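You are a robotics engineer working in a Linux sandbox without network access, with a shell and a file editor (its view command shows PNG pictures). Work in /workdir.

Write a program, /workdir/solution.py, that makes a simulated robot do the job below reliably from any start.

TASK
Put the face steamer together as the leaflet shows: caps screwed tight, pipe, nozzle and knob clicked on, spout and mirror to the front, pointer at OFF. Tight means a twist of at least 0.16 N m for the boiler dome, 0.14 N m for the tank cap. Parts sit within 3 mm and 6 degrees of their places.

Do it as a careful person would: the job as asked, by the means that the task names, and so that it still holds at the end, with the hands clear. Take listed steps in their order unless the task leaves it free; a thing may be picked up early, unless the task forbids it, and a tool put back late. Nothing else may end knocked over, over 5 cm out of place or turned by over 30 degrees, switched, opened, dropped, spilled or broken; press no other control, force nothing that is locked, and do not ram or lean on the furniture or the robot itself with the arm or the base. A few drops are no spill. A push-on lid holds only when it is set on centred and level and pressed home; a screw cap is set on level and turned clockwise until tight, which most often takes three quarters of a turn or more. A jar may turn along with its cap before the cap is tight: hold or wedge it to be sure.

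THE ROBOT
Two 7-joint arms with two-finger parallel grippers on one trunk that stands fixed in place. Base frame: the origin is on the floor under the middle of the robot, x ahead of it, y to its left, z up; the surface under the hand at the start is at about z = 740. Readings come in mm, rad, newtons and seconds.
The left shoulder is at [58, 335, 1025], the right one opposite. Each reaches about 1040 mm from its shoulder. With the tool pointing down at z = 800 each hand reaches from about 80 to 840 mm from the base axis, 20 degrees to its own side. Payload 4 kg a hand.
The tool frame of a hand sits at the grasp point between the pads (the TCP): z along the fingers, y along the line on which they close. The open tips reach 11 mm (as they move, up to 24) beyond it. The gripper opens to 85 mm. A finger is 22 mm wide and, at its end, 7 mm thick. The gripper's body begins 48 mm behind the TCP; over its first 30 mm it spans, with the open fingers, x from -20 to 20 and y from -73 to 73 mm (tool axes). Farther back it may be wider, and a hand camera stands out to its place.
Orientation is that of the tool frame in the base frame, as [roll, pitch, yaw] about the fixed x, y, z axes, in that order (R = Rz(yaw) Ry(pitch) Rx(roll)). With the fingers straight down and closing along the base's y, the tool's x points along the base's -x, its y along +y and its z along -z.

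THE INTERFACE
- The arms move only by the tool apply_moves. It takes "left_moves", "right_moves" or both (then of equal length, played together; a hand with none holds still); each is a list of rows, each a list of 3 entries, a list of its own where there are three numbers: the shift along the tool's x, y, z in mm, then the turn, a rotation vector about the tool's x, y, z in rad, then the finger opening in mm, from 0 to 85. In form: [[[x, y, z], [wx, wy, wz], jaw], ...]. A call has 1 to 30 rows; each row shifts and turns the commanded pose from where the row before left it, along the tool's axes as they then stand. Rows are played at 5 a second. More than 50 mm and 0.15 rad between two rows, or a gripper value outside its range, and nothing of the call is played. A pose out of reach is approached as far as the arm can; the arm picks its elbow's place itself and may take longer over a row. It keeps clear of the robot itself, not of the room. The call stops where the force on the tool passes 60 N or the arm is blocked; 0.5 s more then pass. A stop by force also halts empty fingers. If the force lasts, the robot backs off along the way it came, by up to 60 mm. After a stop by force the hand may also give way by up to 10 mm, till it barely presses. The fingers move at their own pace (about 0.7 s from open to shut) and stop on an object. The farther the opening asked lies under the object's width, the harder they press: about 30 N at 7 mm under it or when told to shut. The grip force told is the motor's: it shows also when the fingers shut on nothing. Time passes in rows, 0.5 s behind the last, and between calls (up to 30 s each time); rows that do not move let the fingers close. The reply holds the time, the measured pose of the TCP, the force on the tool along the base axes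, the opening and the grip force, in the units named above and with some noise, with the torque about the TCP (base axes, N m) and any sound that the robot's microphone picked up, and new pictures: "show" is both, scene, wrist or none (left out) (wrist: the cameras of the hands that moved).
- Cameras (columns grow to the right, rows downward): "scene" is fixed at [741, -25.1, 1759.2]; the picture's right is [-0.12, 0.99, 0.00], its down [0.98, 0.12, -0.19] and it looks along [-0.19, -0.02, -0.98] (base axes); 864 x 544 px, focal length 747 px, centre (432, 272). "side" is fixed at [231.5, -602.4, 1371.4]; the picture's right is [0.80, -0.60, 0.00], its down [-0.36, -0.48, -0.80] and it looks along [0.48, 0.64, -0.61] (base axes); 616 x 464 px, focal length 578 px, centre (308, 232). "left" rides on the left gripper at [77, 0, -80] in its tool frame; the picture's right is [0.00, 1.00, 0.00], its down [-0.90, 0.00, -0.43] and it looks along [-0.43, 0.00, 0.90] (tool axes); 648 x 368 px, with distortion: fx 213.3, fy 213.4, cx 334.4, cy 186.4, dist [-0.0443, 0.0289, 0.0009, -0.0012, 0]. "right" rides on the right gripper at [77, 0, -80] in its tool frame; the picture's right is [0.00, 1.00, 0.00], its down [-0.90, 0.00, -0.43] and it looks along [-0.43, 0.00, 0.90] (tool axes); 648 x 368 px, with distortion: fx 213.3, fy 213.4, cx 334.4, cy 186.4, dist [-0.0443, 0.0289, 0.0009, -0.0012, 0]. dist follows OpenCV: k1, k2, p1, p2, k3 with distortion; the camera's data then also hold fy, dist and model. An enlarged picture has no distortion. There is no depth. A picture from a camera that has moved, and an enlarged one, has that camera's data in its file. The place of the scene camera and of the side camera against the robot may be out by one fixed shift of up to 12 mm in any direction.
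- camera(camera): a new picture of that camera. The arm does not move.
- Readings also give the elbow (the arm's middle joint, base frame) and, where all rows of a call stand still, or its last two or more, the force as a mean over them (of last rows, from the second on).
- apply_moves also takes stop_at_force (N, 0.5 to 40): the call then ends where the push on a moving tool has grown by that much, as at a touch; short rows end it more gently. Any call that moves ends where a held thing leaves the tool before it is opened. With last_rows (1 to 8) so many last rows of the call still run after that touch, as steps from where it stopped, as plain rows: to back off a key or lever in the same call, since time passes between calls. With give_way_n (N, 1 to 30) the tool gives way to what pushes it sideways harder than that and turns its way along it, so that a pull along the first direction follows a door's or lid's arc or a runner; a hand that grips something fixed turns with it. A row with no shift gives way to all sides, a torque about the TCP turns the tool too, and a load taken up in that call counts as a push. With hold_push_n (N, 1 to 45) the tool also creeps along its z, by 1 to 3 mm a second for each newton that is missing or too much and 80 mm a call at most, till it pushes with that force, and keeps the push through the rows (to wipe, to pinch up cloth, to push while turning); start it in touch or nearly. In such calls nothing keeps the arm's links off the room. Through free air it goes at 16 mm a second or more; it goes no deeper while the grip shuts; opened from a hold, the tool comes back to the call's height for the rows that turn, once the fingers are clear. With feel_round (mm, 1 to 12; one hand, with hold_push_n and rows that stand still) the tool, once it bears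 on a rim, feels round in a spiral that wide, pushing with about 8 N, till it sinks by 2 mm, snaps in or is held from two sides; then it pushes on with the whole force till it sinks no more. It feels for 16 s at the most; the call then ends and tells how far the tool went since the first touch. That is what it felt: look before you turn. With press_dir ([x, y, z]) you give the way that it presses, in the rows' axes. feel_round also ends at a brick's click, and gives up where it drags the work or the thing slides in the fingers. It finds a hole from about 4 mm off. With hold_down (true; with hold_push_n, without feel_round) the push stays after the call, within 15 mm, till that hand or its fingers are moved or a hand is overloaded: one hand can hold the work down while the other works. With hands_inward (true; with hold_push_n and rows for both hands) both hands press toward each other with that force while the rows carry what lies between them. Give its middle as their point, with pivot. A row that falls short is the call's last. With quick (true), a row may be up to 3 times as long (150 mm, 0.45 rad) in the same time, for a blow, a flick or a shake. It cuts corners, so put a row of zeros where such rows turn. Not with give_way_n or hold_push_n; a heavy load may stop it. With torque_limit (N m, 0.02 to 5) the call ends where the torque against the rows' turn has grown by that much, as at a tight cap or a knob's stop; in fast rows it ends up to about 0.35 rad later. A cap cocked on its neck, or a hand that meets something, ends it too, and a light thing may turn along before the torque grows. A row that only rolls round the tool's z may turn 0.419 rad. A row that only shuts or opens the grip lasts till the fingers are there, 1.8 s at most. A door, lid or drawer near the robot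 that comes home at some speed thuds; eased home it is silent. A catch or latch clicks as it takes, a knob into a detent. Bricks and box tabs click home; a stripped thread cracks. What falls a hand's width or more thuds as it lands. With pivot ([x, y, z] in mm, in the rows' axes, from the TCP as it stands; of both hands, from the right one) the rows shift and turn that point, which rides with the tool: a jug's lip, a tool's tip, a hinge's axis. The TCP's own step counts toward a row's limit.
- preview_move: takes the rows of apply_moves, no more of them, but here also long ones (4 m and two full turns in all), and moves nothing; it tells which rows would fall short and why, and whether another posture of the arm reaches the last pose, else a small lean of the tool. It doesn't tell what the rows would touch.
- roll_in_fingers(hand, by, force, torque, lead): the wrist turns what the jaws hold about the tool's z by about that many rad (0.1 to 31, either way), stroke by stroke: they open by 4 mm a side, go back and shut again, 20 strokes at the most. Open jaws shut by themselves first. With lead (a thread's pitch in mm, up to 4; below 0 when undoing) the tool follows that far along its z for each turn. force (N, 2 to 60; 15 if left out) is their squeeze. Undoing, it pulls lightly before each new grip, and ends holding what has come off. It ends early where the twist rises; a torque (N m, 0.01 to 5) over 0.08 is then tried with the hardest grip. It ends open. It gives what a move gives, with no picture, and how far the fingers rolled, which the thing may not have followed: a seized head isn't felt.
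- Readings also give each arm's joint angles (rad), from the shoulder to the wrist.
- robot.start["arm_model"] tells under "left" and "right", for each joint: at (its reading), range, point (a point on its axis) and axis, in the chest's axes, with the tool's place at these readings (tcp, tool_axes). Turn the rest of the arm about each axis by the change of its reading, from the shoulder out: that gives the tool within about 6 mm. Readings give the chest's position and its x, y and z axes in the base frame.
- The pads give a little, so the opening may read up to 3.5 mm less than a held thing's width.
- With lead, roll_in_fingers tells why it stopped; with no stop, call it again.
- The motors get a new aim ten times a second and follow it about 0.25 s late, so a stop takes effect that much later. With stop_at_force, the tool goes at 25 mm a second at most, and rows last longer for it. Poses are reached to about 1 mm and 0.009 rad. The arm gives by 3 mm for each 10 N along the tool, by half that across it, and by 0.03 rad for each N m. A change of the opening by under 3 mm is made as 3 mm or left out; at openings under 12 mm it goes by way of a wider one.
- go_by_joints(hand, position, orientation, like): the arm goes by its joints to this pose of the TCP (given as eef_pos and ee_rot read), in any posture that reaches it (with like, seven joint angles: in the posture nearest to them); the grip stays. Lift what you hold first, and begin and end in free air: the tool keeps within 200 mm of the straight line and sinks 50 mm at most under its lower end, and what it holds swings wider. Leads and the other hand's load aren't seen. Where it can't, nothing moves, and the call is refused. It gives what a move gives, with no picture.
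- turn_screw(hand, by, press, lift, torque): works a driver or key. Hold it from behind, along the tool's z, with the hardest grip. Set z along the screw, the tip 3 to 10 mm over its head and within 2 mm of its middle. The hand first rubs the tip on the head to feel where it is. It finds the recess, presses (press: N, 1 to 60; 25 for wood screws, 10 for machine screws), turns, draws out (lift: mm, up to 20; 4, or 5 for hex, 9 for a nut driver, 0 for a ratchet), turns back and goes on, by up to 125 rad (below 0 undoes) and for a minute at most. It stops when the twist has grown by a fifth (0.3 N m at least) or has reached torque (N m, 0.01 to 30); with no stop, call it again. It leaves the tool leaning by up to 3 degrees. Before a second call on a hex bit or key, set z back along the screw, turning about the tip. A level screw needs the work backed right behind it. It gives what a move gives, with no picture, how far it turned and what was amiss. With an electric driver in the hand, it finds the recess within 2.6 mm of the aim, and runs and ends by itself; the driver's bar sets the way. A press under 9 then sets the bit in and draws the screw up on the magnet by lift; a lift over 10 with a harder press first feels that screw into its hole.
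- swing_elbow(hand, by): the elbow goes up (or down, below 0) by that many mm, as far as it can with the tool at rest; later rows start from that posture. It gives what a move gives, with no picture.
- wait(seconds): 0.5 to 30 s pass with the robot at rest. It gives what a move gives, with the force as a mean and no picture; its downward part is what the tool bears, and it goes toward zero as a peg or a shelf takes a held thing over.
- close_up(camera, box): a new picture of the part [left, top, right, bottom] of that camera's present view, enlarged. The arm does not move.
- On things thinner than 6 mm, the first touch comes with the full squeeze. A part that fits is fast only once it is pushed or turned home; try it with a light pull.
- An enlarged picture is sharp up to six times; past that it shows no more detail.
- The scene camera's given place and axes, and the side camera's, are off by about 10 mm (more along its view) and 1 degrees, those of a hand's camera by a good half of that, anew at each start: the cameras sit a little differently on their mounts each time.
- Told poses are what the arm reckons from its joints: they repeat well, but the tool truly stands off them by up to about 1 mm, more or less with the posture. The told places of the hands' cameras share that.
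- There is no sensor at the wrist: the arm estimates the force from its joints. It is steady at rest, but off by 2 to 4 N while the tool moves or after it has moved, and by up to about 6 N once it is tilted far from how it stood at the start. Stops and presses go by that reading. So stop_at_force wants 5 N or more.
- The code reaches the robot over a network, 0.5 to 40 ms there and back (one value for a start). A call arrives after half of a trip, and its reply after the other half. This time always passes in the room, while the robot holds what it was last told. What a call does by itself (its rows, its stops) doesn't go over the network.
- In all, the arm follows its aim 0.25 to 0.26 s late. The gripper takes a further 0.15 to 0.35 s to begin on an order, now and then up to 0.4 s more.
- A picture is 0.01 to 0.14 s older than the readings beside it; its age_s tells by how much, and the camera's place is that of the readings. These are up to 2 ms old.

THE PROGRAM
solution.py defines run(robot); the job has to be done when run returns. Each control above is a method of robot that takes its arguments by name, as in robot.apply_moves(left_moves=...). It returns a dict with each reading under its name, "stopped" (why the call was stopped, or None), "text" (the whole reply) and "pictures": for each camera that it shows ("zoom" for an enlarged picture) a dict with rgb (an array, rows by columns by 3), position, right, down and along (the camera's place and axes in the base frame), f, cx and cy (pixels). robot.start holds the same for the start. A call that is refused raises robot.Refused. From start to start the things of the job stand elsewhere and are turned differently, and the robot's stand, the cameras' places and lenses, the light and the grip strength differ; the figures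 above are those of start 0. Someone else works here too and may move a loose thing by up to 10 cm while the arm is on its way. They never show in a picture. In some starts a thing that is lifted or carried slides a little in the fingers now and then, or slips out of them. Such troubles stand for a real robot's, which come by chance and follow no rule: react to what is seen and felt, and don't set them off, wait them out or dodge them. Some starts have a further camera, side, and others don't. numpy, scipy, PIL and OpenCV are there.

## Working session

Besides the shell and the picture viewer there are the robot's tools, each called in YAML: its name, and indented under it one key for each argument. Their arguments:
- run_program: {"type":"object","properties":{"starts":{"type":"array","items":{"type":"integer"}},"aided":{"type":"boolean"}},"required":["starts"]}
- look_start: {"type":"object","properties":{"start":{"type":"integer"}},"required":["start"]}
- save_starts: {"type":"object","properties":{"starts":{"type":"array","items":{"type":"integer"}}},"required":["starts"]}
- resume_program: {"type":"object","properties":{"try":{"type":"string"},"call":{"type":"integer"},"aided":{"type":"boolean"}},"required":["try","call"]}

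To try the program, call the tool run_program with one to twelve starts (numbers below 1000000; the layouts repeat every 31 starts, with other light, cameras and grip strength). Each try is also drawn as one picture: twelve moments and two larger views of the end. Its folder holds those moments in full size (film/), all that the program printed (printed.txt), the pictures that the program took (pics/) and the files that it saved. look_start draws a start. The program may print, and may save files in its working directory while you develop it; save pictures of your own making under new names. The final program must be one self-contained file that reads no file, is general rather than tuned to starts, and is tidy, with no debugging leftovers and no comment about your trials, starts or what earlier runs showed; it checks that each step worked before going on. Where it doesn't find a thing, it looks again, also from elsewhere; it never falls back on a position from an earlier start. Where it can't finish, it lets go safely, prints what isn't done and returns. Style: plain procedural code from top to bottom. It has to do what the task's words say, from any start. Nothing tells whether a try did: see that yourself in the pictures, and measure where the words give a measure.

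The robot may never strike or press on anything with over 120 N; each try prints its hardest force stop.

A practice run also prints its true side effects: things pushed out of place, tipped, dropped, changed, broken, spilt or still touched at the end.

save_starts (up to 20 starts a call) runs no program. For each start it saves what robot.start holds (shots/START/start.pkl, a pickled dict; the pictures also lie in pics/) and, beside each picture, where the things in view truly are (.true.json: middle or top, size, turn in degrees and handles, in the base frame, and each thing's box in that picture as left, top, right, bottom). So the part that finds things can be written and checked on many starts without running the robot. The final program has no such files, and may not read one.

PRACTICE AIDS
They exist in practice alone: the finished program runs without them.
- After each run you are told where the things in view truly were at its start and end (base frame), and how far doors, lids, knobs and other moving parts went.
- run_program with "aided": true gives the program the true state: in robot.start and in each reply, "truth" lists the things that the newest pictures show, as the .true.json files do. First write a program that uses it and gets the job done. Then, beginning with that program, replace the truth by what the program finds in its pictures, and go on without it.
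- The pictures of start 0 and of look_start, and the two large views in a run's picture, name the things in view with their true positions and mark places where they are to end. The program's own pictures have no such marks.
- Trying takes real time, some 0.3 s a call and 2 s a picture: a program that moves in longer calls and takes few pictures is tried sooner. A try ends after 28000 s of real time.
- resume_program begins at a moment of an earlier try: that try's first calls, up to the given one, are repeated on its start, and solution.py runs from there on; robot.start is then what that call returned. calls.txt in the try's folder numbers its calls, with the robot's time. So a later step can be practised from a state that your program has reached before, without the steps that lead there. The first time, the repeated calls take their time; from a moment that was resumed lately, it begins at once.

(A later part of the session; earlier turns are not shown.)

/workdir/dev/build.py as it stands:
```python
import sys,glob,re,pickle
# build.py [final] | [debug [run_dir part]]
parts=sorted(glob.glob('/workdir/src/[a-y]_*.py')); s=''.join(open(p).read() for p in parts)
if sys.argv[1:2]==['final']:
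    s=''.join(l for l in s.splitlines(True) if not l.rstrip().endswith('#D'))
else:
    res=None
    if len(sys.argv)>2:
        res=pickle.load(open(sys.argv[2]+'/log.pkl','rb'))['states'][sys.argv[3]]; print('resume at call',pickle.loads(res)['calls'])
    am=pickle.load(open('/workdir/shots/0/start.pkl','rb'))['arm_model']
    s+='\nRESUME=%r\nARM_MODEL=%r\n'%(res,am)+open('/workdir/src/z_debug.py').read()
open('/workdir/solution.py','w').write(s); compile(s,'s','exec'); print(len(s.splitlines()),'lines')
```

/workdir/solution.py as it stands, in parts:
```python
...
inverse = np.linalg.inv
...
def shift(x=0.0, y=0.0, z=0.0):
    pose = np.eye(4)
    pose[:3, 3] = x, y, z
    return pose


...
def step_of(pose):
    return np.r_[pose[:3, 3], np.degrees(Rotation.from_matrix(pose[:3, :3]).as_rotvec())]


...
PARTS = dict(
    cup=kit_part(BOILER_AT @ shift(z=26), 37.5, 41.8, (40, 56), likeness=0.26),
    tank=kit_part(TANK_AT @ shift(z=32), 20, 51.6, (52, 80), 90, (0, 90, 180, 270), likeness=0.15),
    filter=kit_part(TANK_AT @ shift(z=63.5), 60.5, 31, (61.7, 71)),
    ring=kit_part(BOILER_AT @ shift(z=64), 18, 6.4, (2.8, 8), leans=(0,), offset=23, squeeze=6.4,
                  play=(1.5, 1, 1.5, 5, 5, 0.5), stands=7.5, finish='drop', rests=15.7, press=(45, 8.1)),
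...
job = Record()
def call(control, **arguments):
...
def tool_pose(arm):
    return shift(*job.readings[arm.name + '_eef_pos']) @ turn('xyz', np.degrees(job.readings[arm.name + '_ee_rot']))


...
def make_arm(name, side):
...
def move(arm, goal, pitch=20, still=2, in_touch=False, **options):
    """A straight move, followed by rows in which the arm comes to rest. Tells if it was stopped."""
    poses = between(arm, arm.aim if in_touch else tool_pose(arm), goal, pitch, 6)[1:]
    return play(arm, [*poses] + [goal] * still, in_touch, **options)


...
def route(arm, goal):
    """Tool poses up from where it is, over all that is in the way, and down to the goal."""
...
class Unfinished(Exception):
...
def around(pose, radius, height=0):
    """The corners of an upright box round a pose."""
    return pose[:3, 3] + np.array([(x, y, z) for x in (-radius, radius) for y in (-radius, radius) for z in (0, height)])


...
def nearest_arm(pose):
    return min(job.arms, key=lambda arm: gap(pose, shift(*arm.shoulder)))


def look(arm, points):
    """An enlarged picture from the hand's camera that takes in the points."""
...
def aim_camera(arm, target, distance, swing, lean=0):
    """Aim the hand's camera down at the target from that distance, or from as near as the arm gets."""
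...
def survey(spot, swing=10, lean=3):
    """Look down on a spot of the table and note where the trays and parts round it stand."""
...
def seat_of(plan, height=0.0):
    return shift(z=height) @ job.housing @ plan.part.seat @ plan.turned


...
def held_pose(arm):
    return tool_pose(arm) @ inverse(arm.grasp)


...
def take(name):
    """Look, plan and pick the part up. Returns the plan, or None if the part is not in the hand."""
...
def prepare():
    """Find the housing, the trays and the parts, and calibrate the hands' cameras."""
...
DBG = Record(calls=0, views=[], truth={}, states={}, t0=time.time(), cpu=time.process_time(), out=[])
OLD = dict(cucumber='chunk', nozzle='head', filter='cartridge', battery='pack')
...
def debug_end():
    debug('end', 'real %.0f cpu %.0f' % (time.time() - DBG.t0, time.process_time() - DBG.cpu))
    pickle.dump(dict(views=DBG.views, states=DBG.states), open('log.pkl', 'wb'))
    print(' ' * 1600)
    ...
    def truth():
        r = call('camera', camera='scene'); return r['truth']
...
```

```bash
cd /workdir && cp -r src src_v2 && cat > dev/x_drops.py <<'E'

import random
def run(robot):
    vars(job).update(robot=robot, readings=dict(robot.start), housing=None, trays=[], loose={}, fitted={}, last_seen={}, clicks=0)
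    job.arms = [make_arm('left', 1), make_arm('right', -1)]
    try:
        prepare()
        names = list(PARTS); random.seed(int(job.housing[0, 3] * 1000)); random.shuffle(names)
        for name in names:
            if name not in job.loose: print('SKIP', name); continue
            try: plan = take(name)
            except Unfinished as e: print('SKIP', name, e); continue
            if plan is None: print('SKIP take', name); continue
            arm = plan.arm
            poses = route(arm, seat_of(plan, plan.part.entry + 25) @ arm.grasp)
            k = random.randint(1, min(8, len(poses) - 3)); poses = poses[:k + 2]
            steps = [step_of(inverse(a) @ b) for a, b in zip([tool_pose(arm), *poses], poses)]
            rows = [[s[:3].tolist(), np.radians(s[3:]).tolist(), float(arm.opening if i < k - 1 else plan.part.width + 7)] for i, s in enumerate(steps)]
            call('apply_moves', **{arm.name + '_moves': rows})
            at = held_pose(arm); arm.held = None; arm.aim = tool_pose(arm); arm.opening = plan.part.width + 7
            move(arm, shift(z=40) @ tool_pose(arm))
            call('camera', camera='scene'); t0 = DBG.truth.get(OLD.get(name, name))
            survey(at)
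            call('camera', camera='scene'); t = DBG.truth.get(OLD.get(name, name))
            print('DROP', name, 'row', k, 'from', plan.source[:3, 3].round(), 'at', at[:3, 3].round(), 'first', t0['centre'], 'end', t['centre'], 'tilt', t.get('tilt'), 'yaw', t.get('yaw'), 'call', DBG.calls, 'found', name in job.loose)
            if name not in job.loose and t['centre'][2] > 700 and t['centre'][0] < 850:
                spot = shift(*t['centre']); arm = nearest_arm(spot)
                for distance, swing in ((230, 20), (170, 90)):
                    aim_camera(arm, spot, distance, swing)
                    view = look(arm, around(shift(z=-30) @ spot, 60, 60)); view.log['about'] = name
    except Exception: print(traceback.format_exc())
    debug_end()
E
python3 dev/build.py && cat dev/x_drops.py >> solution.py && nproc && free -g
```

```text
1421 lines
2
               total        used        free      shared  buff/cache   available
Mem:               3           0           3           0           0           3
Swap:              0           0           0
```

run_program:
  starts: [31,33,34,36,37,38,39,35]
  aided: true

```text
start 31: the program ran to its end; ended at 543 s after 240 calls; force stops 0; side effects: none; picture: runs/015_start31/film.png
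truly, at the start (base frame, mm): steamer housing middle [642.0, 15.0, 772.0], turned -91.0 degrees; boiler cup middle [521.0, 212.0, 772.0], turned -88.0 degrees; sealing ring middle [711.0, 345.0, 755.0], turned -88.0 degrees; herb basket middle [716.0, 220.0, 759.0], turned -88.0 degrees; cucumber chunk middle [668.0, 278.0, 764.0], turned -88.0 degrees; water tank middle [520.0, -301.0, 790.0], turned -91.0 degrees; filter cartridge middle [622.0, -183.0, 779.0], turned -91.0 degrees; battery pack middle [620.0, -303.0, 772.0], turned -91.0 degrees; scent vial middle [571.0, -242.0, 768.0], turned -91.0 degrees; stem mirror middle [716.0, -309.0, 821.0], turned -91.0 degrees; boiler dome middle [521.0, 337.0, 783.0], turned -88.0 degrees; steam pipe middle [616.0, 211.0, 771.0], turned -88.0 degrees; nozzle head middle [618.0, 347.0, 769.0], turned -123.0 degrees; tank cap middle [522.0, -181.0, 758.0], turned -91.0 degrees; timer knob middle [717.0, -179.0, 753.0], turned -41.0 degrees; blue tank tray middle [616.0, -243.0, 752.0], turned -91.0 degrees
truly, at the end (base frame, mm): steamer housing middle [642.0, 15.0, 772.0], turned -91.0 degrees; boiler cup middle [553.0, 177.0, 772.0], turned -89.0 degrees; sealing ring middle [704.0, 328.0, 753.0], turned -89.0 degrees; herb basket middle [715.0, 220.0, 759.0], turned -90.0 degrees; cucumber chunk middle [663.0, 142.0, 763.0], turned -104.0 degrees; water tank middle [613.0, -265.0, 770.0], turned -70.0 degrees; filter cartridge middle [643.0, -106.0, 783.0], turned -80.0 degrees; battery pack middle [558.0, -160.0, 753.0], turned -161.0 degrees; scent vial middle [607.0, -100.0, 750.0], turned 89.0 degrees; stem mirror middle [744.0, -98.0, 752.0], turned 163.0 degrees; boiler dome middle [564.0, 273.0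, 783.0], turned -87.0 degrees; steam pipe middle [617.0, 210.0, 771.0], turned -86.0 degrees; nozzle head middle [620.0, 346.0, 769.0], turned -124.0 degrees; tank cap middle [518.0, -182.0, 758.0], turned -90.0 degrees; timer knob middle [715.0, -184.0, 753.0], turned -41.0 degrees; blue tank tray middle [616.0, -243.0, 752.0], turned -91.0 degrees
.28 -0.  ]
[217 483] found basket 0.50 [713.91 219.42 743.92] -0.00 true-est [ 1.1  0.6 -0.4] tilt 0/0 yaw 0
DROP basket row 2 from [716. 220. 744.] at [699. 174. 795.] first [715.0, 220.0, 759.0] end [715.0, 220.0, 759.0] tilt 0 yaw -90.0 call 219 found True
[219 483] plan tank right cost 1.8 lean 0 spin -90 slant 0 turned -180 
[221 501]    miss [-0.15 -0.87  0.01  0.03  0.4   0.38] [-0.25, 0.527, -0.449, 1.756, 0.274, 0.929, 2.794]
[222 501] plan tank right cost 1.9 lean 0 spin 180 slant 0 turned -90 
[224 509]   hover 0.39 [ 0.39 -0.57  0.3  -0.    0.05 -0.14] true-est [-0.9 -0.8 -0.2] tilt 0/0 yaw 180
[227 515]   grip 52.00 31.00 [ 0.67  0.14 -0.51 -0.07  0.06  0.25]
[235 524] missing knob 0.18
DROP tank row 6 from [ 521. -300.  744.] at [ 592. -170.  801.] first [613.0, -265.0, 770.0] end [613.0, -265.0, 770.0] tilt 90 yaw -70.0 call 236 found False
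[240 543] end real 909 cpu 171

start 33: the program ran to its end; ended at 655 s after 268 calls; force stops 0; side effects: none; picture: runs/015_start33/film.png
truly, at the start (base frame, mm): steamer housing middle [593.0, 50.0, 772.0], turned -92.0 degrees; boiler cup middle [515.0, 267.0, 772.0], turned -92.0 degrees; sealing ring middle [715.0, 383.0, 755.0], turned -92.0 degrees; herb basket middle [710.0, 259.0, 759.0], turned -92.0 degrees; cucumber chunk middle [667.0, 320.0, 764.0], turned -92.0 degrees; water tank middle [511.0, -258.0, 790.0], turned -90.0 degrees; filter cartridge middle [611.0, -138.0, 779.0], turned -90.0 degrees; battery pack middle [611.0, -258.0, 772.0], turned -90.0 degrees; scent vial middle [561.0, -198.0, 768.0], turned -90.0 degrees; stem mirror middle [708.0, -262.0, 821.0], turned -90.0 degrees; boiler dome middle [525.0, 392.0, 783.0], turned -92.0 degrees; steam pipe middle [610.0, 258.0, 771.0], turned -92.0 degrees; nozzle head middle [622.0, 393.0, 769.0], turned -127.0 degrees; tank cap middle [511.0, -138.0, 758.0], turned -90.0 degrees; timer knob middle [706.0, -132.0, 753.0], turned -40.0 degrees; blue tank tray middle [606.0, -198.0, 752.0], turned -90.0 degrees
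truly, at the end (base frame, mm): steamer housing middle [593.0, 50.0, 772.0], turned -92.0 degrees; boiler cup middle [566.0, 193.0, 768.0], turned -169.0 degrees; sealing ring middle [681.0, 297.0, 748.0], turned -93.0 degrees; herb basket middle [657.0, 180.0, 755.0], turned -119.0 degrees; cucumber chunk middle [643.0, 223.0, 764.0], turned -98.0 degrees; water tank middle [507.0, -144.0, 770.0], turned -87.0 degrees; filter cartridge middle [635.0, -121.0, 757.0], turned 49.0 degrees; battery pack middle [583.0, -151.0, 772.0], turned -88.0 degrees; scent vial middle [553.0, -65.0, 773.0], turned -86.0 degrees; stem mirror middle [682.0, -142.0, 752.0], turned -172.0 degrees; boiler dome middle [536.0, 359.0, 783.0], turned -95.0 degrees; steam pipe middle [610.0, 257.0, 771.0], turned -92.0 degrees; nozzle head middle [662.0, 413.0, 764.0], turned -26.0 degrees; tank cap middle [577.0, -49.0, 808.0], turned -82.0 degrees; timer knob middle [706.0, -132.0, 753.0], turned -39.0 degrees; blue boiler tray middle [617.0, 323.0, 746.0], turned -92.0 degrees
 10 slant 0 turned 80 
[242 590] plan cup left cost 0.0 lean 0 spin 10 slant 0 turned 80 
[244 598]   hover 0.45 [ 0.27  0.05 -0.29  0.   -0.01  0.  ] true-est [-0.4  0.4 -0.1] tilt 0/0 yaw 0
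[247 602]   grip 40.70 21.70 [ 0.31  0.85 -0.33 -0.02 -0.03 -0.06]
DROP cup row 7 from [515. 267. 744.] at [602. 117. 833.] first [566.0, 193.0, 768.0] end [566.0, 193.0, 768.0] tilt 70 yaw -169.0 call 256 found False
[260 638] plan pipe left cost 0.0 lean 0 spin 40 slant 0 turned 80 
[261 641]    miss [ 0.44  0.34 -0.84 -0.2   0.1  -0.31] [0.059, 0.71, -0.12, 1.477, 0.096, 0.963, 2.232]
[262 641] plan pipe left cost 0.0 lean 0 spin 30 slant 0 turned 80 
[264 649]   hover 0.31 [ 0.6   0.1   0.03 -0.03  0.01 -0.  ] true-est [-0.4 -0.1 -0.3] tilt 0/0 yaw 0
[266 652]    ! stopped in row 7 (left hand): the force on the tool changed by as much as was asked
SKIP take pipe
[268 655] end real 1081 cpu 254

start 34: the program ran to its end; ended at 151 s after 71 calls; force stops 0; side effects: none; picture: runs/015_start34/film.png
truly, at the start (base frame, mm): steamer housing middle [680.0, 0.0, 772.0], turned -76.0 degrees; boiler cup middle [562.0, 215.0, 772.0], turned -89.0 degrees; sealing ring middle [754.0, 345.0, 755.0], turned -89.0 degrees; herb basket middle [757.0, 220.0, 759.0], turned -89.0 degrees; cucumber chunk middle [710.0, 279.0, 764.0], turned -89.0 degrees; water tank middle [555.0, -328.0, 790.0], turned -97.0 degrees; filter cartridge middle [670.0, -222.0, 779.0], turned -97.0 degrees; battery pack middle [655.0, -341.0, 772.0], turned -97.0 degrees; scent vial middle [613.0, -275.0, 768.0], turned -97.0 degrees; stem mirror middle [750.0, -358.0, 821.0], turned -97.0 degrees; boiler dome middle [564.0, 340.0, 783.0], turned -89.0 degrees; steam pipe middle [657.0, 213.0, 771.0], turned -89.0 degrees; nozzle head middle [661.0, 348.0, 769.0], turned -124.0 degrees; tank cap middle [571.0, -209.0, 758.0], turned -97.0 degrees; timer knob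 middle [765.0, -229.0, 753.0], turned -47.0 degrees; blue tank tray middle [657.0, -280.0, 752.0], turned -97.0 degrees
truly, at the end (base frame, mm): steamer housing middle [680.0, 0.0, 772.0], turned -76.0 degrees; boiler cup middle [562.0, 215.0, 772.0], turned -89.0 degrees; sealing ring middle [754.0, 345.0, 755.0], turned -89.0 degrees; herb basket middle [757.0, 220.0, 759.0], turned -89.0 degrees; cucumber chunk middle [710.0, 279.0, 764.0], turned -89.0 degrees; water tank middle [555.0, -328.0, 790.0], turned -97.0 degrees; filter cartridge middle [670.0, -222.0, 779.0], turned -97.0 degrees; battery pack middle [655.0, -341.0, 772.0], turned -97.0 degrees; scent vial middle [613.0, -275.0, 768.0], turned -97.0 degrees; stem mirror middle [750.0, -358.0, 821.0], turned -97.0 degrees; boiler dome middle [564.0, 340.0, 783.0], turned -89.0 degrees; steam pipe middle [657.0, 213.0, 771.0], turned -89.0 degrees; nozzle head middle [661.0, 348.0, 769.0], turned -124.0 degrees; tank cap middle [571.0, -209.0, 758.0], turned -97.0 degrees; timer knob middle [765.0, -229.0, 753.0], turned -47.0 degrees; steamer leaflet middle [934.0, -15.0, 873.0], turned -89.0 degrees
housing 140 0.18
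[62 133]   search housing 50 0.14
[62 133]   search housing 140 0.14
[64 138]   search housing 50 0.14
[64 138]   search housing 140 0.14
[65 138]   search housing 50 0.14
[65 138]   search housing 140 0.15
[67 145]   search housing 50 0.13
[67 145]   search housing 140 0.13
[68 145]   search housing 50 0.16
[68 145]   search housing 140 0.16
[70 150]   search housing 50 0.19
[70 150]   search housing 140 0.19
[71 150]   search housing 50 0.12
[71 150]   search housing 140 0.12
Traceback (most recent call last):
  File "solution.py", line 1428, in run
    prepare()
    ~~~~~~~^^
  File "solution.py", line 1341, in prepare
    calibrate(arm)
    ~~~~~~~~~^^^^^
  File "solution.py", line 805, in calibrate
    raise Unfinished(f'the {arm.name} camera does not find the housing')
<run_path>.Unfinished: the right camera does not find the housing

[71 150] end real 265 cpu 45

start 36: the program ran to its end; ended at 528 s after 259 calls; force stops 0; side effects: none; picture: runs/015_start36/film.png
truly, at the start (base frame, mm): steamer housing middle [647.0, 48.0, 772.0], turned -82.0 degrees; boiler cup middle [567.0, 250.0, 772.0], turned -90.0 degrees; sealing ring middle [762.0, 375.0, 755.0], turned -90.0 degrees; herb basket middle [762.0, 250.0, 759.0], turned -90.0 degrees; cucumber chunk middle [717.0, 310.0, 764.0], turned -90.0 degrees; water tank middle [569.0, -282.0, 790.0], turned -97.0 degrees; filter cartridge middle [683.0, -174.0, 779.0], turned -97.0 degrees; battery pack middle [669.0, -294.0, 772.0], turned -97.0 degrees; scent vial middle [626.0, -228.0, 768.0], turned -97.0 degrees; stem mirror middle [764.0, -310.0, 821.0], turned -97.0 degrees; boiler dome middle [572.0, 375.0, 783.0], turned -90.0 degrees; steam pipe middle [662.0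, 245.0, 771.0], turned -90.0 degrees; nozzle head middle [669.0, 381.0, 769.0], turned -125.0 degrees; tank cap middle [583.0, -163.0, 758.0], turned -97.0 degrees; timer knob middle [778.0, -181.0, 753.0], turned -47.0 degrees; blue boiler tray middle [667.0, 310.0, 746.0], turned -90.0 degrees
truly, at the end (base frame, mm): steamer housing middle [647.0, 48.0, 772.0], turned -82.0 degrees; boiler cup middle [587.0, 214.0, 772.0], turned -98.0 degrees; sealing ring middle [742.0, 337.0, 752.0], turned -98.0 degrees; herb basket middle [739.0, 215.0, 759.0], turned -97.0 degrees; cucumber chunk middle [717.0, 310.0, 764.0], turned -90.0 degrees; water tank middle [614.0, -164.0, 790.0], turned -88.0 degrees; filter cartridge middle [682.0, -175.0, 779.0], turned -105.0 degrees; battery pack middle [689.0, -231.0, 753.0], turned -4.0 degrees; scent vial middle [645.0, -338.0, 754.0], turned -97.0 degrees; stem mirror middle [786.0, -93.0, 751.0], turned -28.0 degrees; boiler dome middle [602.0, 284.0, 774.0], turned 168.0 degrees; steam pipe middle [661.0, 245.0, 771.0], turned -96.0 degrees; nozzle head middle [665.0, 290.0, 769.0], turned -124.0 degrees; tank cap middle [647.0, -51.0, 806.0], turned -89.0 degrees; timer knob middle [716.0, -90.0, 749.0], turned -62.0 degrees; blue tank tray middle [671.0, -233.0, 752.0], turned -97.0 degrees
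0.22 [715.71 -90.95 740.13] -59.94 true-est [ 0.3  1.  -0.3] tilt 0/0 yaw -2
[234 470] missing knob 0.15
DROP vial row 2 from [ 627. -228.  745.] at [ 624. -202.  866.] first [661.0, -215.0, 754.0] end [661.0, -215.0, 754.0] tilt 90 yaw -69.0 call 235 found False
[239 486] plan battery right cost 0.1 lean 0 spin -90 slant 0 turned -180 
[241 490] plan battery right cost 0.1 lean 0 spin -90 slant 0 turned -180 
[242 495]    miss [ 0.12  0.28  1.03  0.31  0.11 -0.15] [-0.185, 0.979, -0.562, 1.121, 0.506, 1.173, 2.662]
[243 495]   hover 0.36 [ 0.18 -0.05  0.08 -0.05  0.02  0.12] true-est [-0.4 -0.7  0. ] tilt 0/0 yaw 180
[246 500]   grip 46.00 27.20 [ 0.13  0.18  0.36 -0.41  0.05 -0.03]
DROP battery row 6 from [ 669. -293.  744.] at [ 637. -139.  864.] first [689.0, -231.0, 753.0] end [689.0, -231.0, 753.0] tilt 90 yaw -4.0 call 255 found False
SKIP cucumber
[259 528] end real 830 cpu 145

start 37: the program ran to its end; ended at 568 s after 257 calls; force stops 0; side effects: none; picture: runs/015_start37/film.png
truly, at the start (base frame, mm): steamer housing middle [590.0, -12.0, 772.0], turned -90.0 degrees; boiler cup middle [525.0, 193.0, 772.0], turned -93.0 degrees; sealing ring middle [726.0, 309.0, 755.0], turned -93.0 degrees; herb basket middle [720.0, 184.0, 759.0], turned -93.0 degrees; cucumber chunk middle [678.0, 246.0, 764.0], turned -93.0 degrees; water tank middle [527.0, -343.0, 790.0], turned -84.0 degrees; filter cartridge middle [614.0, -213.0, 779.0], turned -84.0 degrees; battery pack middle [626.0, -333.0, 772.0], turned -84.0 degrees; scent vial middle [570.0, -278.0, 768.0], turned -84.0 degrees; stem mirror middle [723.0, -328.0, 821.0], turned -84.0 degrees; boiler dome middle [536.0, 318.0, 783.0], turned -93.0 degrees; steam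 pipe middle [620.0, 184.0, 771.0], turned -93.0 degrees; nozzle head middle [633.0, 319.0, 769.0], turned -128.0 degrees; tank cap middle [514.0, -223.0, 758.0], turned -84.0 degrees; timer knob middle [708.0, -199.0, 753.0], turned -34.0 degrees; blue boiler tray middle [628.0, 249.0, 746.0], turned -93.0 degrees
truly, at the end (base frame, mm): steamer housing middle [590.0, -12.0, 772.0], turned -90.0 degrees; boiler cup middle [542.0, 160.0, 772.0], turned -101.0 degrees; sealing ring middle [684.0, 223.0, 768.0], turned -122.0 degrees; herb basket middle [701.0, 269.0, 765.0], turned -6.0 degrees; cucumber chunk middle [677.0, 246.0, 764.0], turned -90.0 degrees; water tank middle [511.0, -295.0, 770.0], turned -87.0 degrees; filter cartridge middle [614.0, -213.0, 779.0], turned -91.0 degrees; battery pack middle [585.0, -198.0, 772.0], turned -85.0 degrees; scent vial middle [604.0, -274.0, 754.0], turned -78.0 degrees; stem mirror middle [739.0, -560.0, 765.0], turned -85.0 degrees; boiler dome middle [536.0, 318.0, 783.0], turned -93.0 degrees; steam pipe middle [619.0, 184.0, 771.0], turned -94.0 degrees; nozzle head middle [695.0, 151.0, 763.0], turned 0.0 degrees; tank cap middle [549.0, -174.0, 763.0], turned -80.0 degrees; timer knob middle [638.0, -99.0, 801.0], turned -57.0 degrees; blue tank tray middle [615.0, -273.0, 752.0], turned -84.0 degrees
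rue-est [ 0.4  0.3 -0.1] tilt 0/0 yaw 5
[231 498] found filter 0.30 [ 613.37 -213.44  743.93] -0.00 true-est [ 0.6  0.4 -0.4] tilt 0/0 yaw 0
DROP mirror row 3 from [ 721. -328.  744.] at [ 703. -251.  782.] first [739.0, -560.0, 765.0] end [739.0, -560.0, 765.0] tilt 85 yaw -85.0 call 233 found False
[234 515]    miss [-0.34  0.93  1.04  0.09 -0.   -0.03] [-0.386, 1.049, -0.337, 0.578, 0.293, 1.545, 2.677]
[237 519] plan knob right cost 1.5 lean 0 spin 40 slant 0 turned 0 
[239 524] plan knob right cost 1.7 lean 0 spin 30 slant 0 turned 0 
[241 531]   hover 0.60 [ 0.64  0.31  0.02 -0.    0.01  2.41] true-est [-0.7  0.1 -0.2] tilt 0/0 yaw 1
[244 536]   grip 28.10 23.20 [ 0.03  0.42  0.71  0.27  0.16 -0.19]
DROP knob row 7 from [ 709. -199.  744.] at [604. -48. 821.] first [638.0, -99.0, 801.0] end [638.0, -99.0, 801.0] tilt 0 yaw -57.0 call 253 found False
[257 568] end real 913 cpu 173

start 38: the program ran to its end; ended at 586 s after 254 calls; force stops 0; side effects: none; picture: runs/015_start38/film.png
truly, at the start (base frame, mm): steamer housing middle [663.0, 1.0, 772.0], turned -102.0 degrees; boiler cup middle [570.0, 203.0, 772.0], turned -86.0 degrees; sealing ring middle [755.0, 342.0, 755.0], turned -86.0 degrees; herb basket middle [764.0, 217.0, 759.0], turned -86.0 degrees; cucumber chunk middle [715.0, 274.0, 764.0], turned -86.0 degrees; water tank middle [539.0, -325.0, 790.0], turned -101.0 degrees; filter cartridge middle [661.0, -227.0, 779.0], turned -101.0 degrees; battery pack middle [637.0, -345.0, 772.0], turned -101.0 degrees; scent vial middle [600.0, -276.0, 768.0], turned -101.0 degrees; stem mirror middle [731.0, -369.0, 821.0], turned -101.0 degrees; boiler dome middle [566.0, 328.0, 783.0], turned -86.0 degrees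; steam pipe middle [665.0, 205.0, 771.0], turned -86.0 degrees; nozzle head middle [662.0, 341.0, 769.0], turned -121.0 degrees; tank cap middle [563.0, -208.0, 758.0], turned -101.0 degrees; timer knob middle [755.0, -241.0, 753.0], turned -51.0 degrees; blue boiler tray middle [665.0, 270.0, 746.0], turned -86.0 degrees
truly, at the end (base frame, mm): steamer housing middle [663.0, 1.0, 772.0], turned -102.0 degrees; boiler cup middle [633.0, 145.0, 771.0], turned -32.0 degrees; sealing ring middle [724.0, 218.0, 769.0], turned -110.0 degrees; herb basket middle [789.0, 52.0, 760.0], turned 85.0 degrees; cucumber chunk middle [709.0, 231.0, 764.0], turned -99.0 degrees; water tank middle [559.0, -284.0, 790.0], turned -101.0 degrees; filter cartridge middle [661.0, -227.0, 779.0], turned -103.0 degrees; battery pack middle [591.0, -179.0, 757.0], turned -40.0 degrees; scent vial middle [600.0, -276.0, 768.0], turned -101.0 degrees; stem mirror middle [756.0, -193.0, 755.0], turned -25.0 degrees; boiler dome middle [585.0, 285.0, 783.0], turned -91.0 degrees; steam pipe middle [783.0, 123.0, 760.0], turned 79.0 degrees; nozzle head middle [666.0, 340.0, 769.0], turned -123.0 degrees; tank cap middle [548.0, -211.0, 758.0], turned -109.0 degrees; timer knob middle [755.0, -242.0, 753.0], turned -51.0 degrees; blue boiler tray middle [665.0, 270.0, 746.0], turned -86.0 degrees
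 true-est [ 1.   1.4 -0.4] tilt 0/0 yaw 0
DROP filter row 1 from [ 660. -228.  744.] at [ 662. -206.  787.] first [661.0, -227.0, 779.0] end [661.0, -227.0, 779.0] tilt 0 yaw -103.0 call 233 found True
[233 523] plan pipe left cost 0.8 lean 8 spin 0 slant 0 turned 90 
[235 544]    miss [-0.33  1.63  0.38  0.26  0.08 -0.37] [-0.089, 0.815, -0.56, 1.379, 0.538, 0.958, 2.546]
[236 544] plan pipe left cost 0.8 lean 8 spin 0 slant 0 turned 90 
[238 550]   hover 0.31 [-0.09  0.05  0.19 -0.    0.02  0.  ] true-est [ 0.1  0.9 -0.4] tilt 0/0 yaw 0
[241 556]   grip 40.00 33.10 [ 0.29  0.54  0.37 -0.14  0.28 -0.32]
DROP pipe row 8 from [665. 205. 744.] at [688.  48. 896.] first [783.0, 123.0, 760.0] end [783.0, 123.0, 760.0] tilt 90 yaw 79.0 call 250 found False
[253 586]    miss [-0.77 -0.02 -0.76 -0.09 -0.23  0.28] [0.209, 1.042, -0.351, 0.59, 0.304, 1.543, 1.457]
[254 586] end real 984 cpu 193

start 39: the program ran to its end; ended at 502 s after 236 calls; force stops 0; side effects: none; picture: runs/015_start39/film.png
truly, at the start (base frame, mm): steamer housing middle [673.0, 55.0, 772.0], turned -95.0 degrees; boiler cup middle [576.0, 255.0, 772.0], turned -92.0 degrees; sealing ring middle [775.0, 374.0, 755.0], turned -92.0 degrees; herb basket middle [771.0, 249.0, 759.0], turned -92.0 degrees; cucumber chunk middle [728.0, 310.0, 764.0], turned -92.0 degrees; water tank middle [579.0, -296.0, 790.0], turned -83.0 degrees; filter cartridge middle [664.0, -165.0, 779.0], turned -83.0 degrees; battery pack middle [678.0, -284.0, 772.0], turned -83.0 degrees; scent vial middle [621.0, -230.0, 768.0], turned -83.0 degrees; stem mirror middle [775.0, -277.0, 821.0], turned -83.0 degrees; boiler dome middle [585.0, 380.0, 783.0], turned -92.0 degrees; steam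 pipe middle [671.0, 247.0, 771.0], turned -92.0 degrees; nozzle head middle [682.0, 382.0, 769.0], turned -127.0 degrees; tank cap middle [565.0, -176.0, 758.0], turned -83.0 degrees; timer knob middle [758.0, -149.0, 753.0], turned -33.0 degrees; blue boiler tray middle [678.0, 312.0, 746.0], turned -92.0 degrees
truly, at the end (base frame, mm): steamer housing middle [673.0, 55.0, 772.0], turned -95.0 degrees; boiler cup middle [577.0, 255.0, 772.0], turned -87.0 degrees; sealing ring middle [758.0, 336.0, 752.0], turned -98.0 degrees; herb basket middle [728.0, 147.0, 807.0], turned -99.0 degrees; cucumber chunk middle [721.0, 268.0, 764.0], turned -93.0 degrees; water tank middle [627.0, -240.0, 770.0], turned -106.0 degrees; filter cartridge middle [609.0, -92.0, 753.0], turned 143.0 degrees; battery pack middle [678.0, -284.0, 772.0], turned -83.0 degrees; scent vial middle [625.0, -144.0, 754.0], turned -6.0 degrees; stem mirror middle [763.0, 118.0, 764.0], turned -94.0 degrees; boiler dome middle [597.0, 341.0, 783.0], turned -94.0 degrees; steam pipe middle [619.0, 275.0, 763.0], turned 169.0 degrees; nozzle head middle [683.0, 295.0, 769.0], turned -121.0 degrees; tank cap middle [564.0, -176.0, 758.0], turned -85.0 degrees; timer knob middle [758.0, -149.0, 753.0], turned -33.0 degrees; blue boiler tray middle [678.0, 312.0, 746.0], turned -92.0 degrees
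 spin 90 slant 10 turned 0 
[216 457]    miss [ 0.18 -1.43  2.1   0.12  0.11  0.27] [-0.311, 0.93, -0.806, 0.927, 0.508, 1.194, 2.916]
[217 457] found battery 0.28 [ 678.18 -283.45  744.05] 96.83 true-est [-0.2 -0.6 -0.1] tilt 0/0 yaw -180
[217 457] plan mirror right cost 9.6 lean 15 spin 90 slant 10 turned 0 
[219 464]   hover 0.51 [ 0.73 -1.35 -0.13 -0.61 -0.34  0.21] true-est [ 0.1 -0.2  0.2] tilt 1/1 yaw 0
[222 470]   grip 56.80 24.30 [-0.52 -0.03 -0.6   0.13  0.01  0.34]
[225 474]    ! heard: thud
[229 478] found knob 0.29 [ 757.06 -147.45  743.99] -30.16 true-est [ 0.9 -1.6 -0.2] tilt 0/0 yaw -3
DROP mirror row 3 from [ 773. -277.  744.] at [ 764. -199.  783.] first [763.0, 118.0, 764.0] end [763.0, 118.0, 764.0] tilt 84 yaw -94.0 call 231 found False
[233 498]    miss [0.4  0.38 0.84 0.09 0.11 0.05] [0.199, 1.077, -0.503, 0.55, 0.436, 1.573, 2.641]
[236 502] end real 842 cpu 134

start 35: the program ran to its end; ended at 539 s after 239 calls; force stops 0; side effects: none; picture: runs/015_start35/film.png
truly, at the start (base frame, mm): steamer housing middle [645.0, -48.0, 772.0], turned -81.0 degrees; boiler cup middle [568.0, 150.0, 772.0], turned -91.0 degrees; sealing ring middle [765.0, 272.0, 755.0], turned -91.0 degrees; herb basket middle [763.0, 147.0, 759.0], turned -91.0 degrees; cucumber chunk middle [719.0, 208.0, 764.0], turned -91.0 degrees; water tank middle [569.0, -386.0, 790.0], turned -92.0 degrees; filter cartridge middle [672.0, -269.0, 779.0], turned -92.0 degrees; battery pack middle [669.0, -389.0, 772.0], turned -92.0 degrees; scent vial middle [620.0, -328.0, 768.0], turned -92.0 degrees; stem mirror middle [765.0, -397.0, 821.0], turned -92.0 degrees; boiler dome middle [575.0, 275.0, 783.0], turned -91.0 degrees; steam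 pipe middle [663.0, 144.0, 771.0], turned -91.0 degrees; nozzle head middle [672.0, 279.0, 769.0], turned -126.0 degrees; tank cap middle [572.0, -266.0, 758.0], turned -92.0 degrees; timer knob middle [767.0, -267.0, 753.0], turned -42.0 degrees
truly, at the end (base frame, mm): steamer housing middle [645.0, -48.0, 772.0], turned -81.0 degrees; boiler cup middle [615.0, 78.0, 777.0], turned -99.0 degrees; sealing ring middle [710.0, 164.0, 748.0], turned -93.0 degrees; herb basket middle [731.0, 110.0, 759.0], turned -94.0 degrees; cucumber chunk middle [672.0, 75.0, 760.0], turned -115.0 degrees; water tank middle [654.0, -345.0, 780.0], turned 116.0 degrees; filter cartridge middle [672.0, -270.0, 779.0], turned -96.0 degrees; battery pack middle [623.0, -301.0, 753.0], turned -67.0 degrees; scent vial middle [576.0, -426.0, 754.0], turned 93.0 degrees; stem mirror middle [741.0, -250.0, 764.0], turned -81.0 degrees; boiler dome middle [575.0, 274.0, 783.0], turned -91.0 degrees; steam pipe middle [771.0, -129.0, 760.0], turned 64.0 degrees; nozzle head middle [680.0, 279.0, 769.0], turned -128.0 degrees; tank cap middle [573.0, -266.0, 758.0], turned -89.0 degrees; timer knob middle [767.0, -267.0, 753.0], turned -42.0 degrees; blue tank tray middle [665.0, -329.0, 752.0], turned -92.0 degrees
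st 2.6 lean 15 spin 90 slant 10 turned 0 
[220 497]    miss [ 0.57 -1.73  0.72  0.05  0.11  0.38] [-0.201, 0.841, -0.49, 0.967, 0.628, 1.23, 2.735]
[221 497] plan mirror right cost 4.2 lean 15 spin 90 slant 20 turned 0 
[222 504]    miss [-1.08  0.23 -0.96 -0.08 -0.14  0.1 ] [-0.054, 0.932, -0.422, 0.864, 0.756, 1.274, 2.784]
[223 504]   hover 0.53 [-0.31 -1.43  0.11 -0.74  0.21  0.9 ] true-est [-0.2 -0.1  0. ] tilt 1/1 yaw -1
[226 511]   grip 57.50 39.80 [ 0.53  0.3  -0.68 -0.1   0.04 -0.18]
[233 520] found filter 0.55 [ 672.32 -269.17  743.65] -0.00 true-est [-0.3 -0.8 -0.1] tilt 0/0 yaw 0
DROP mirror row 8 from [ 763. -396.  744.] at [ 729. -188.  799.] first [741.0, -250.0, 764.0] end [741.0, -250.0, 764.0] tilt 79 yaw -81.0 call 235 found False
[236 535]    miss [ 0.02  0.07  1.04 -0.21  0.29 -0.24] [-0.037, 0.963, -0.517, 0.817, 0.415, 1.442, 2.587]
[239 539] end real 881 cpu 150
```

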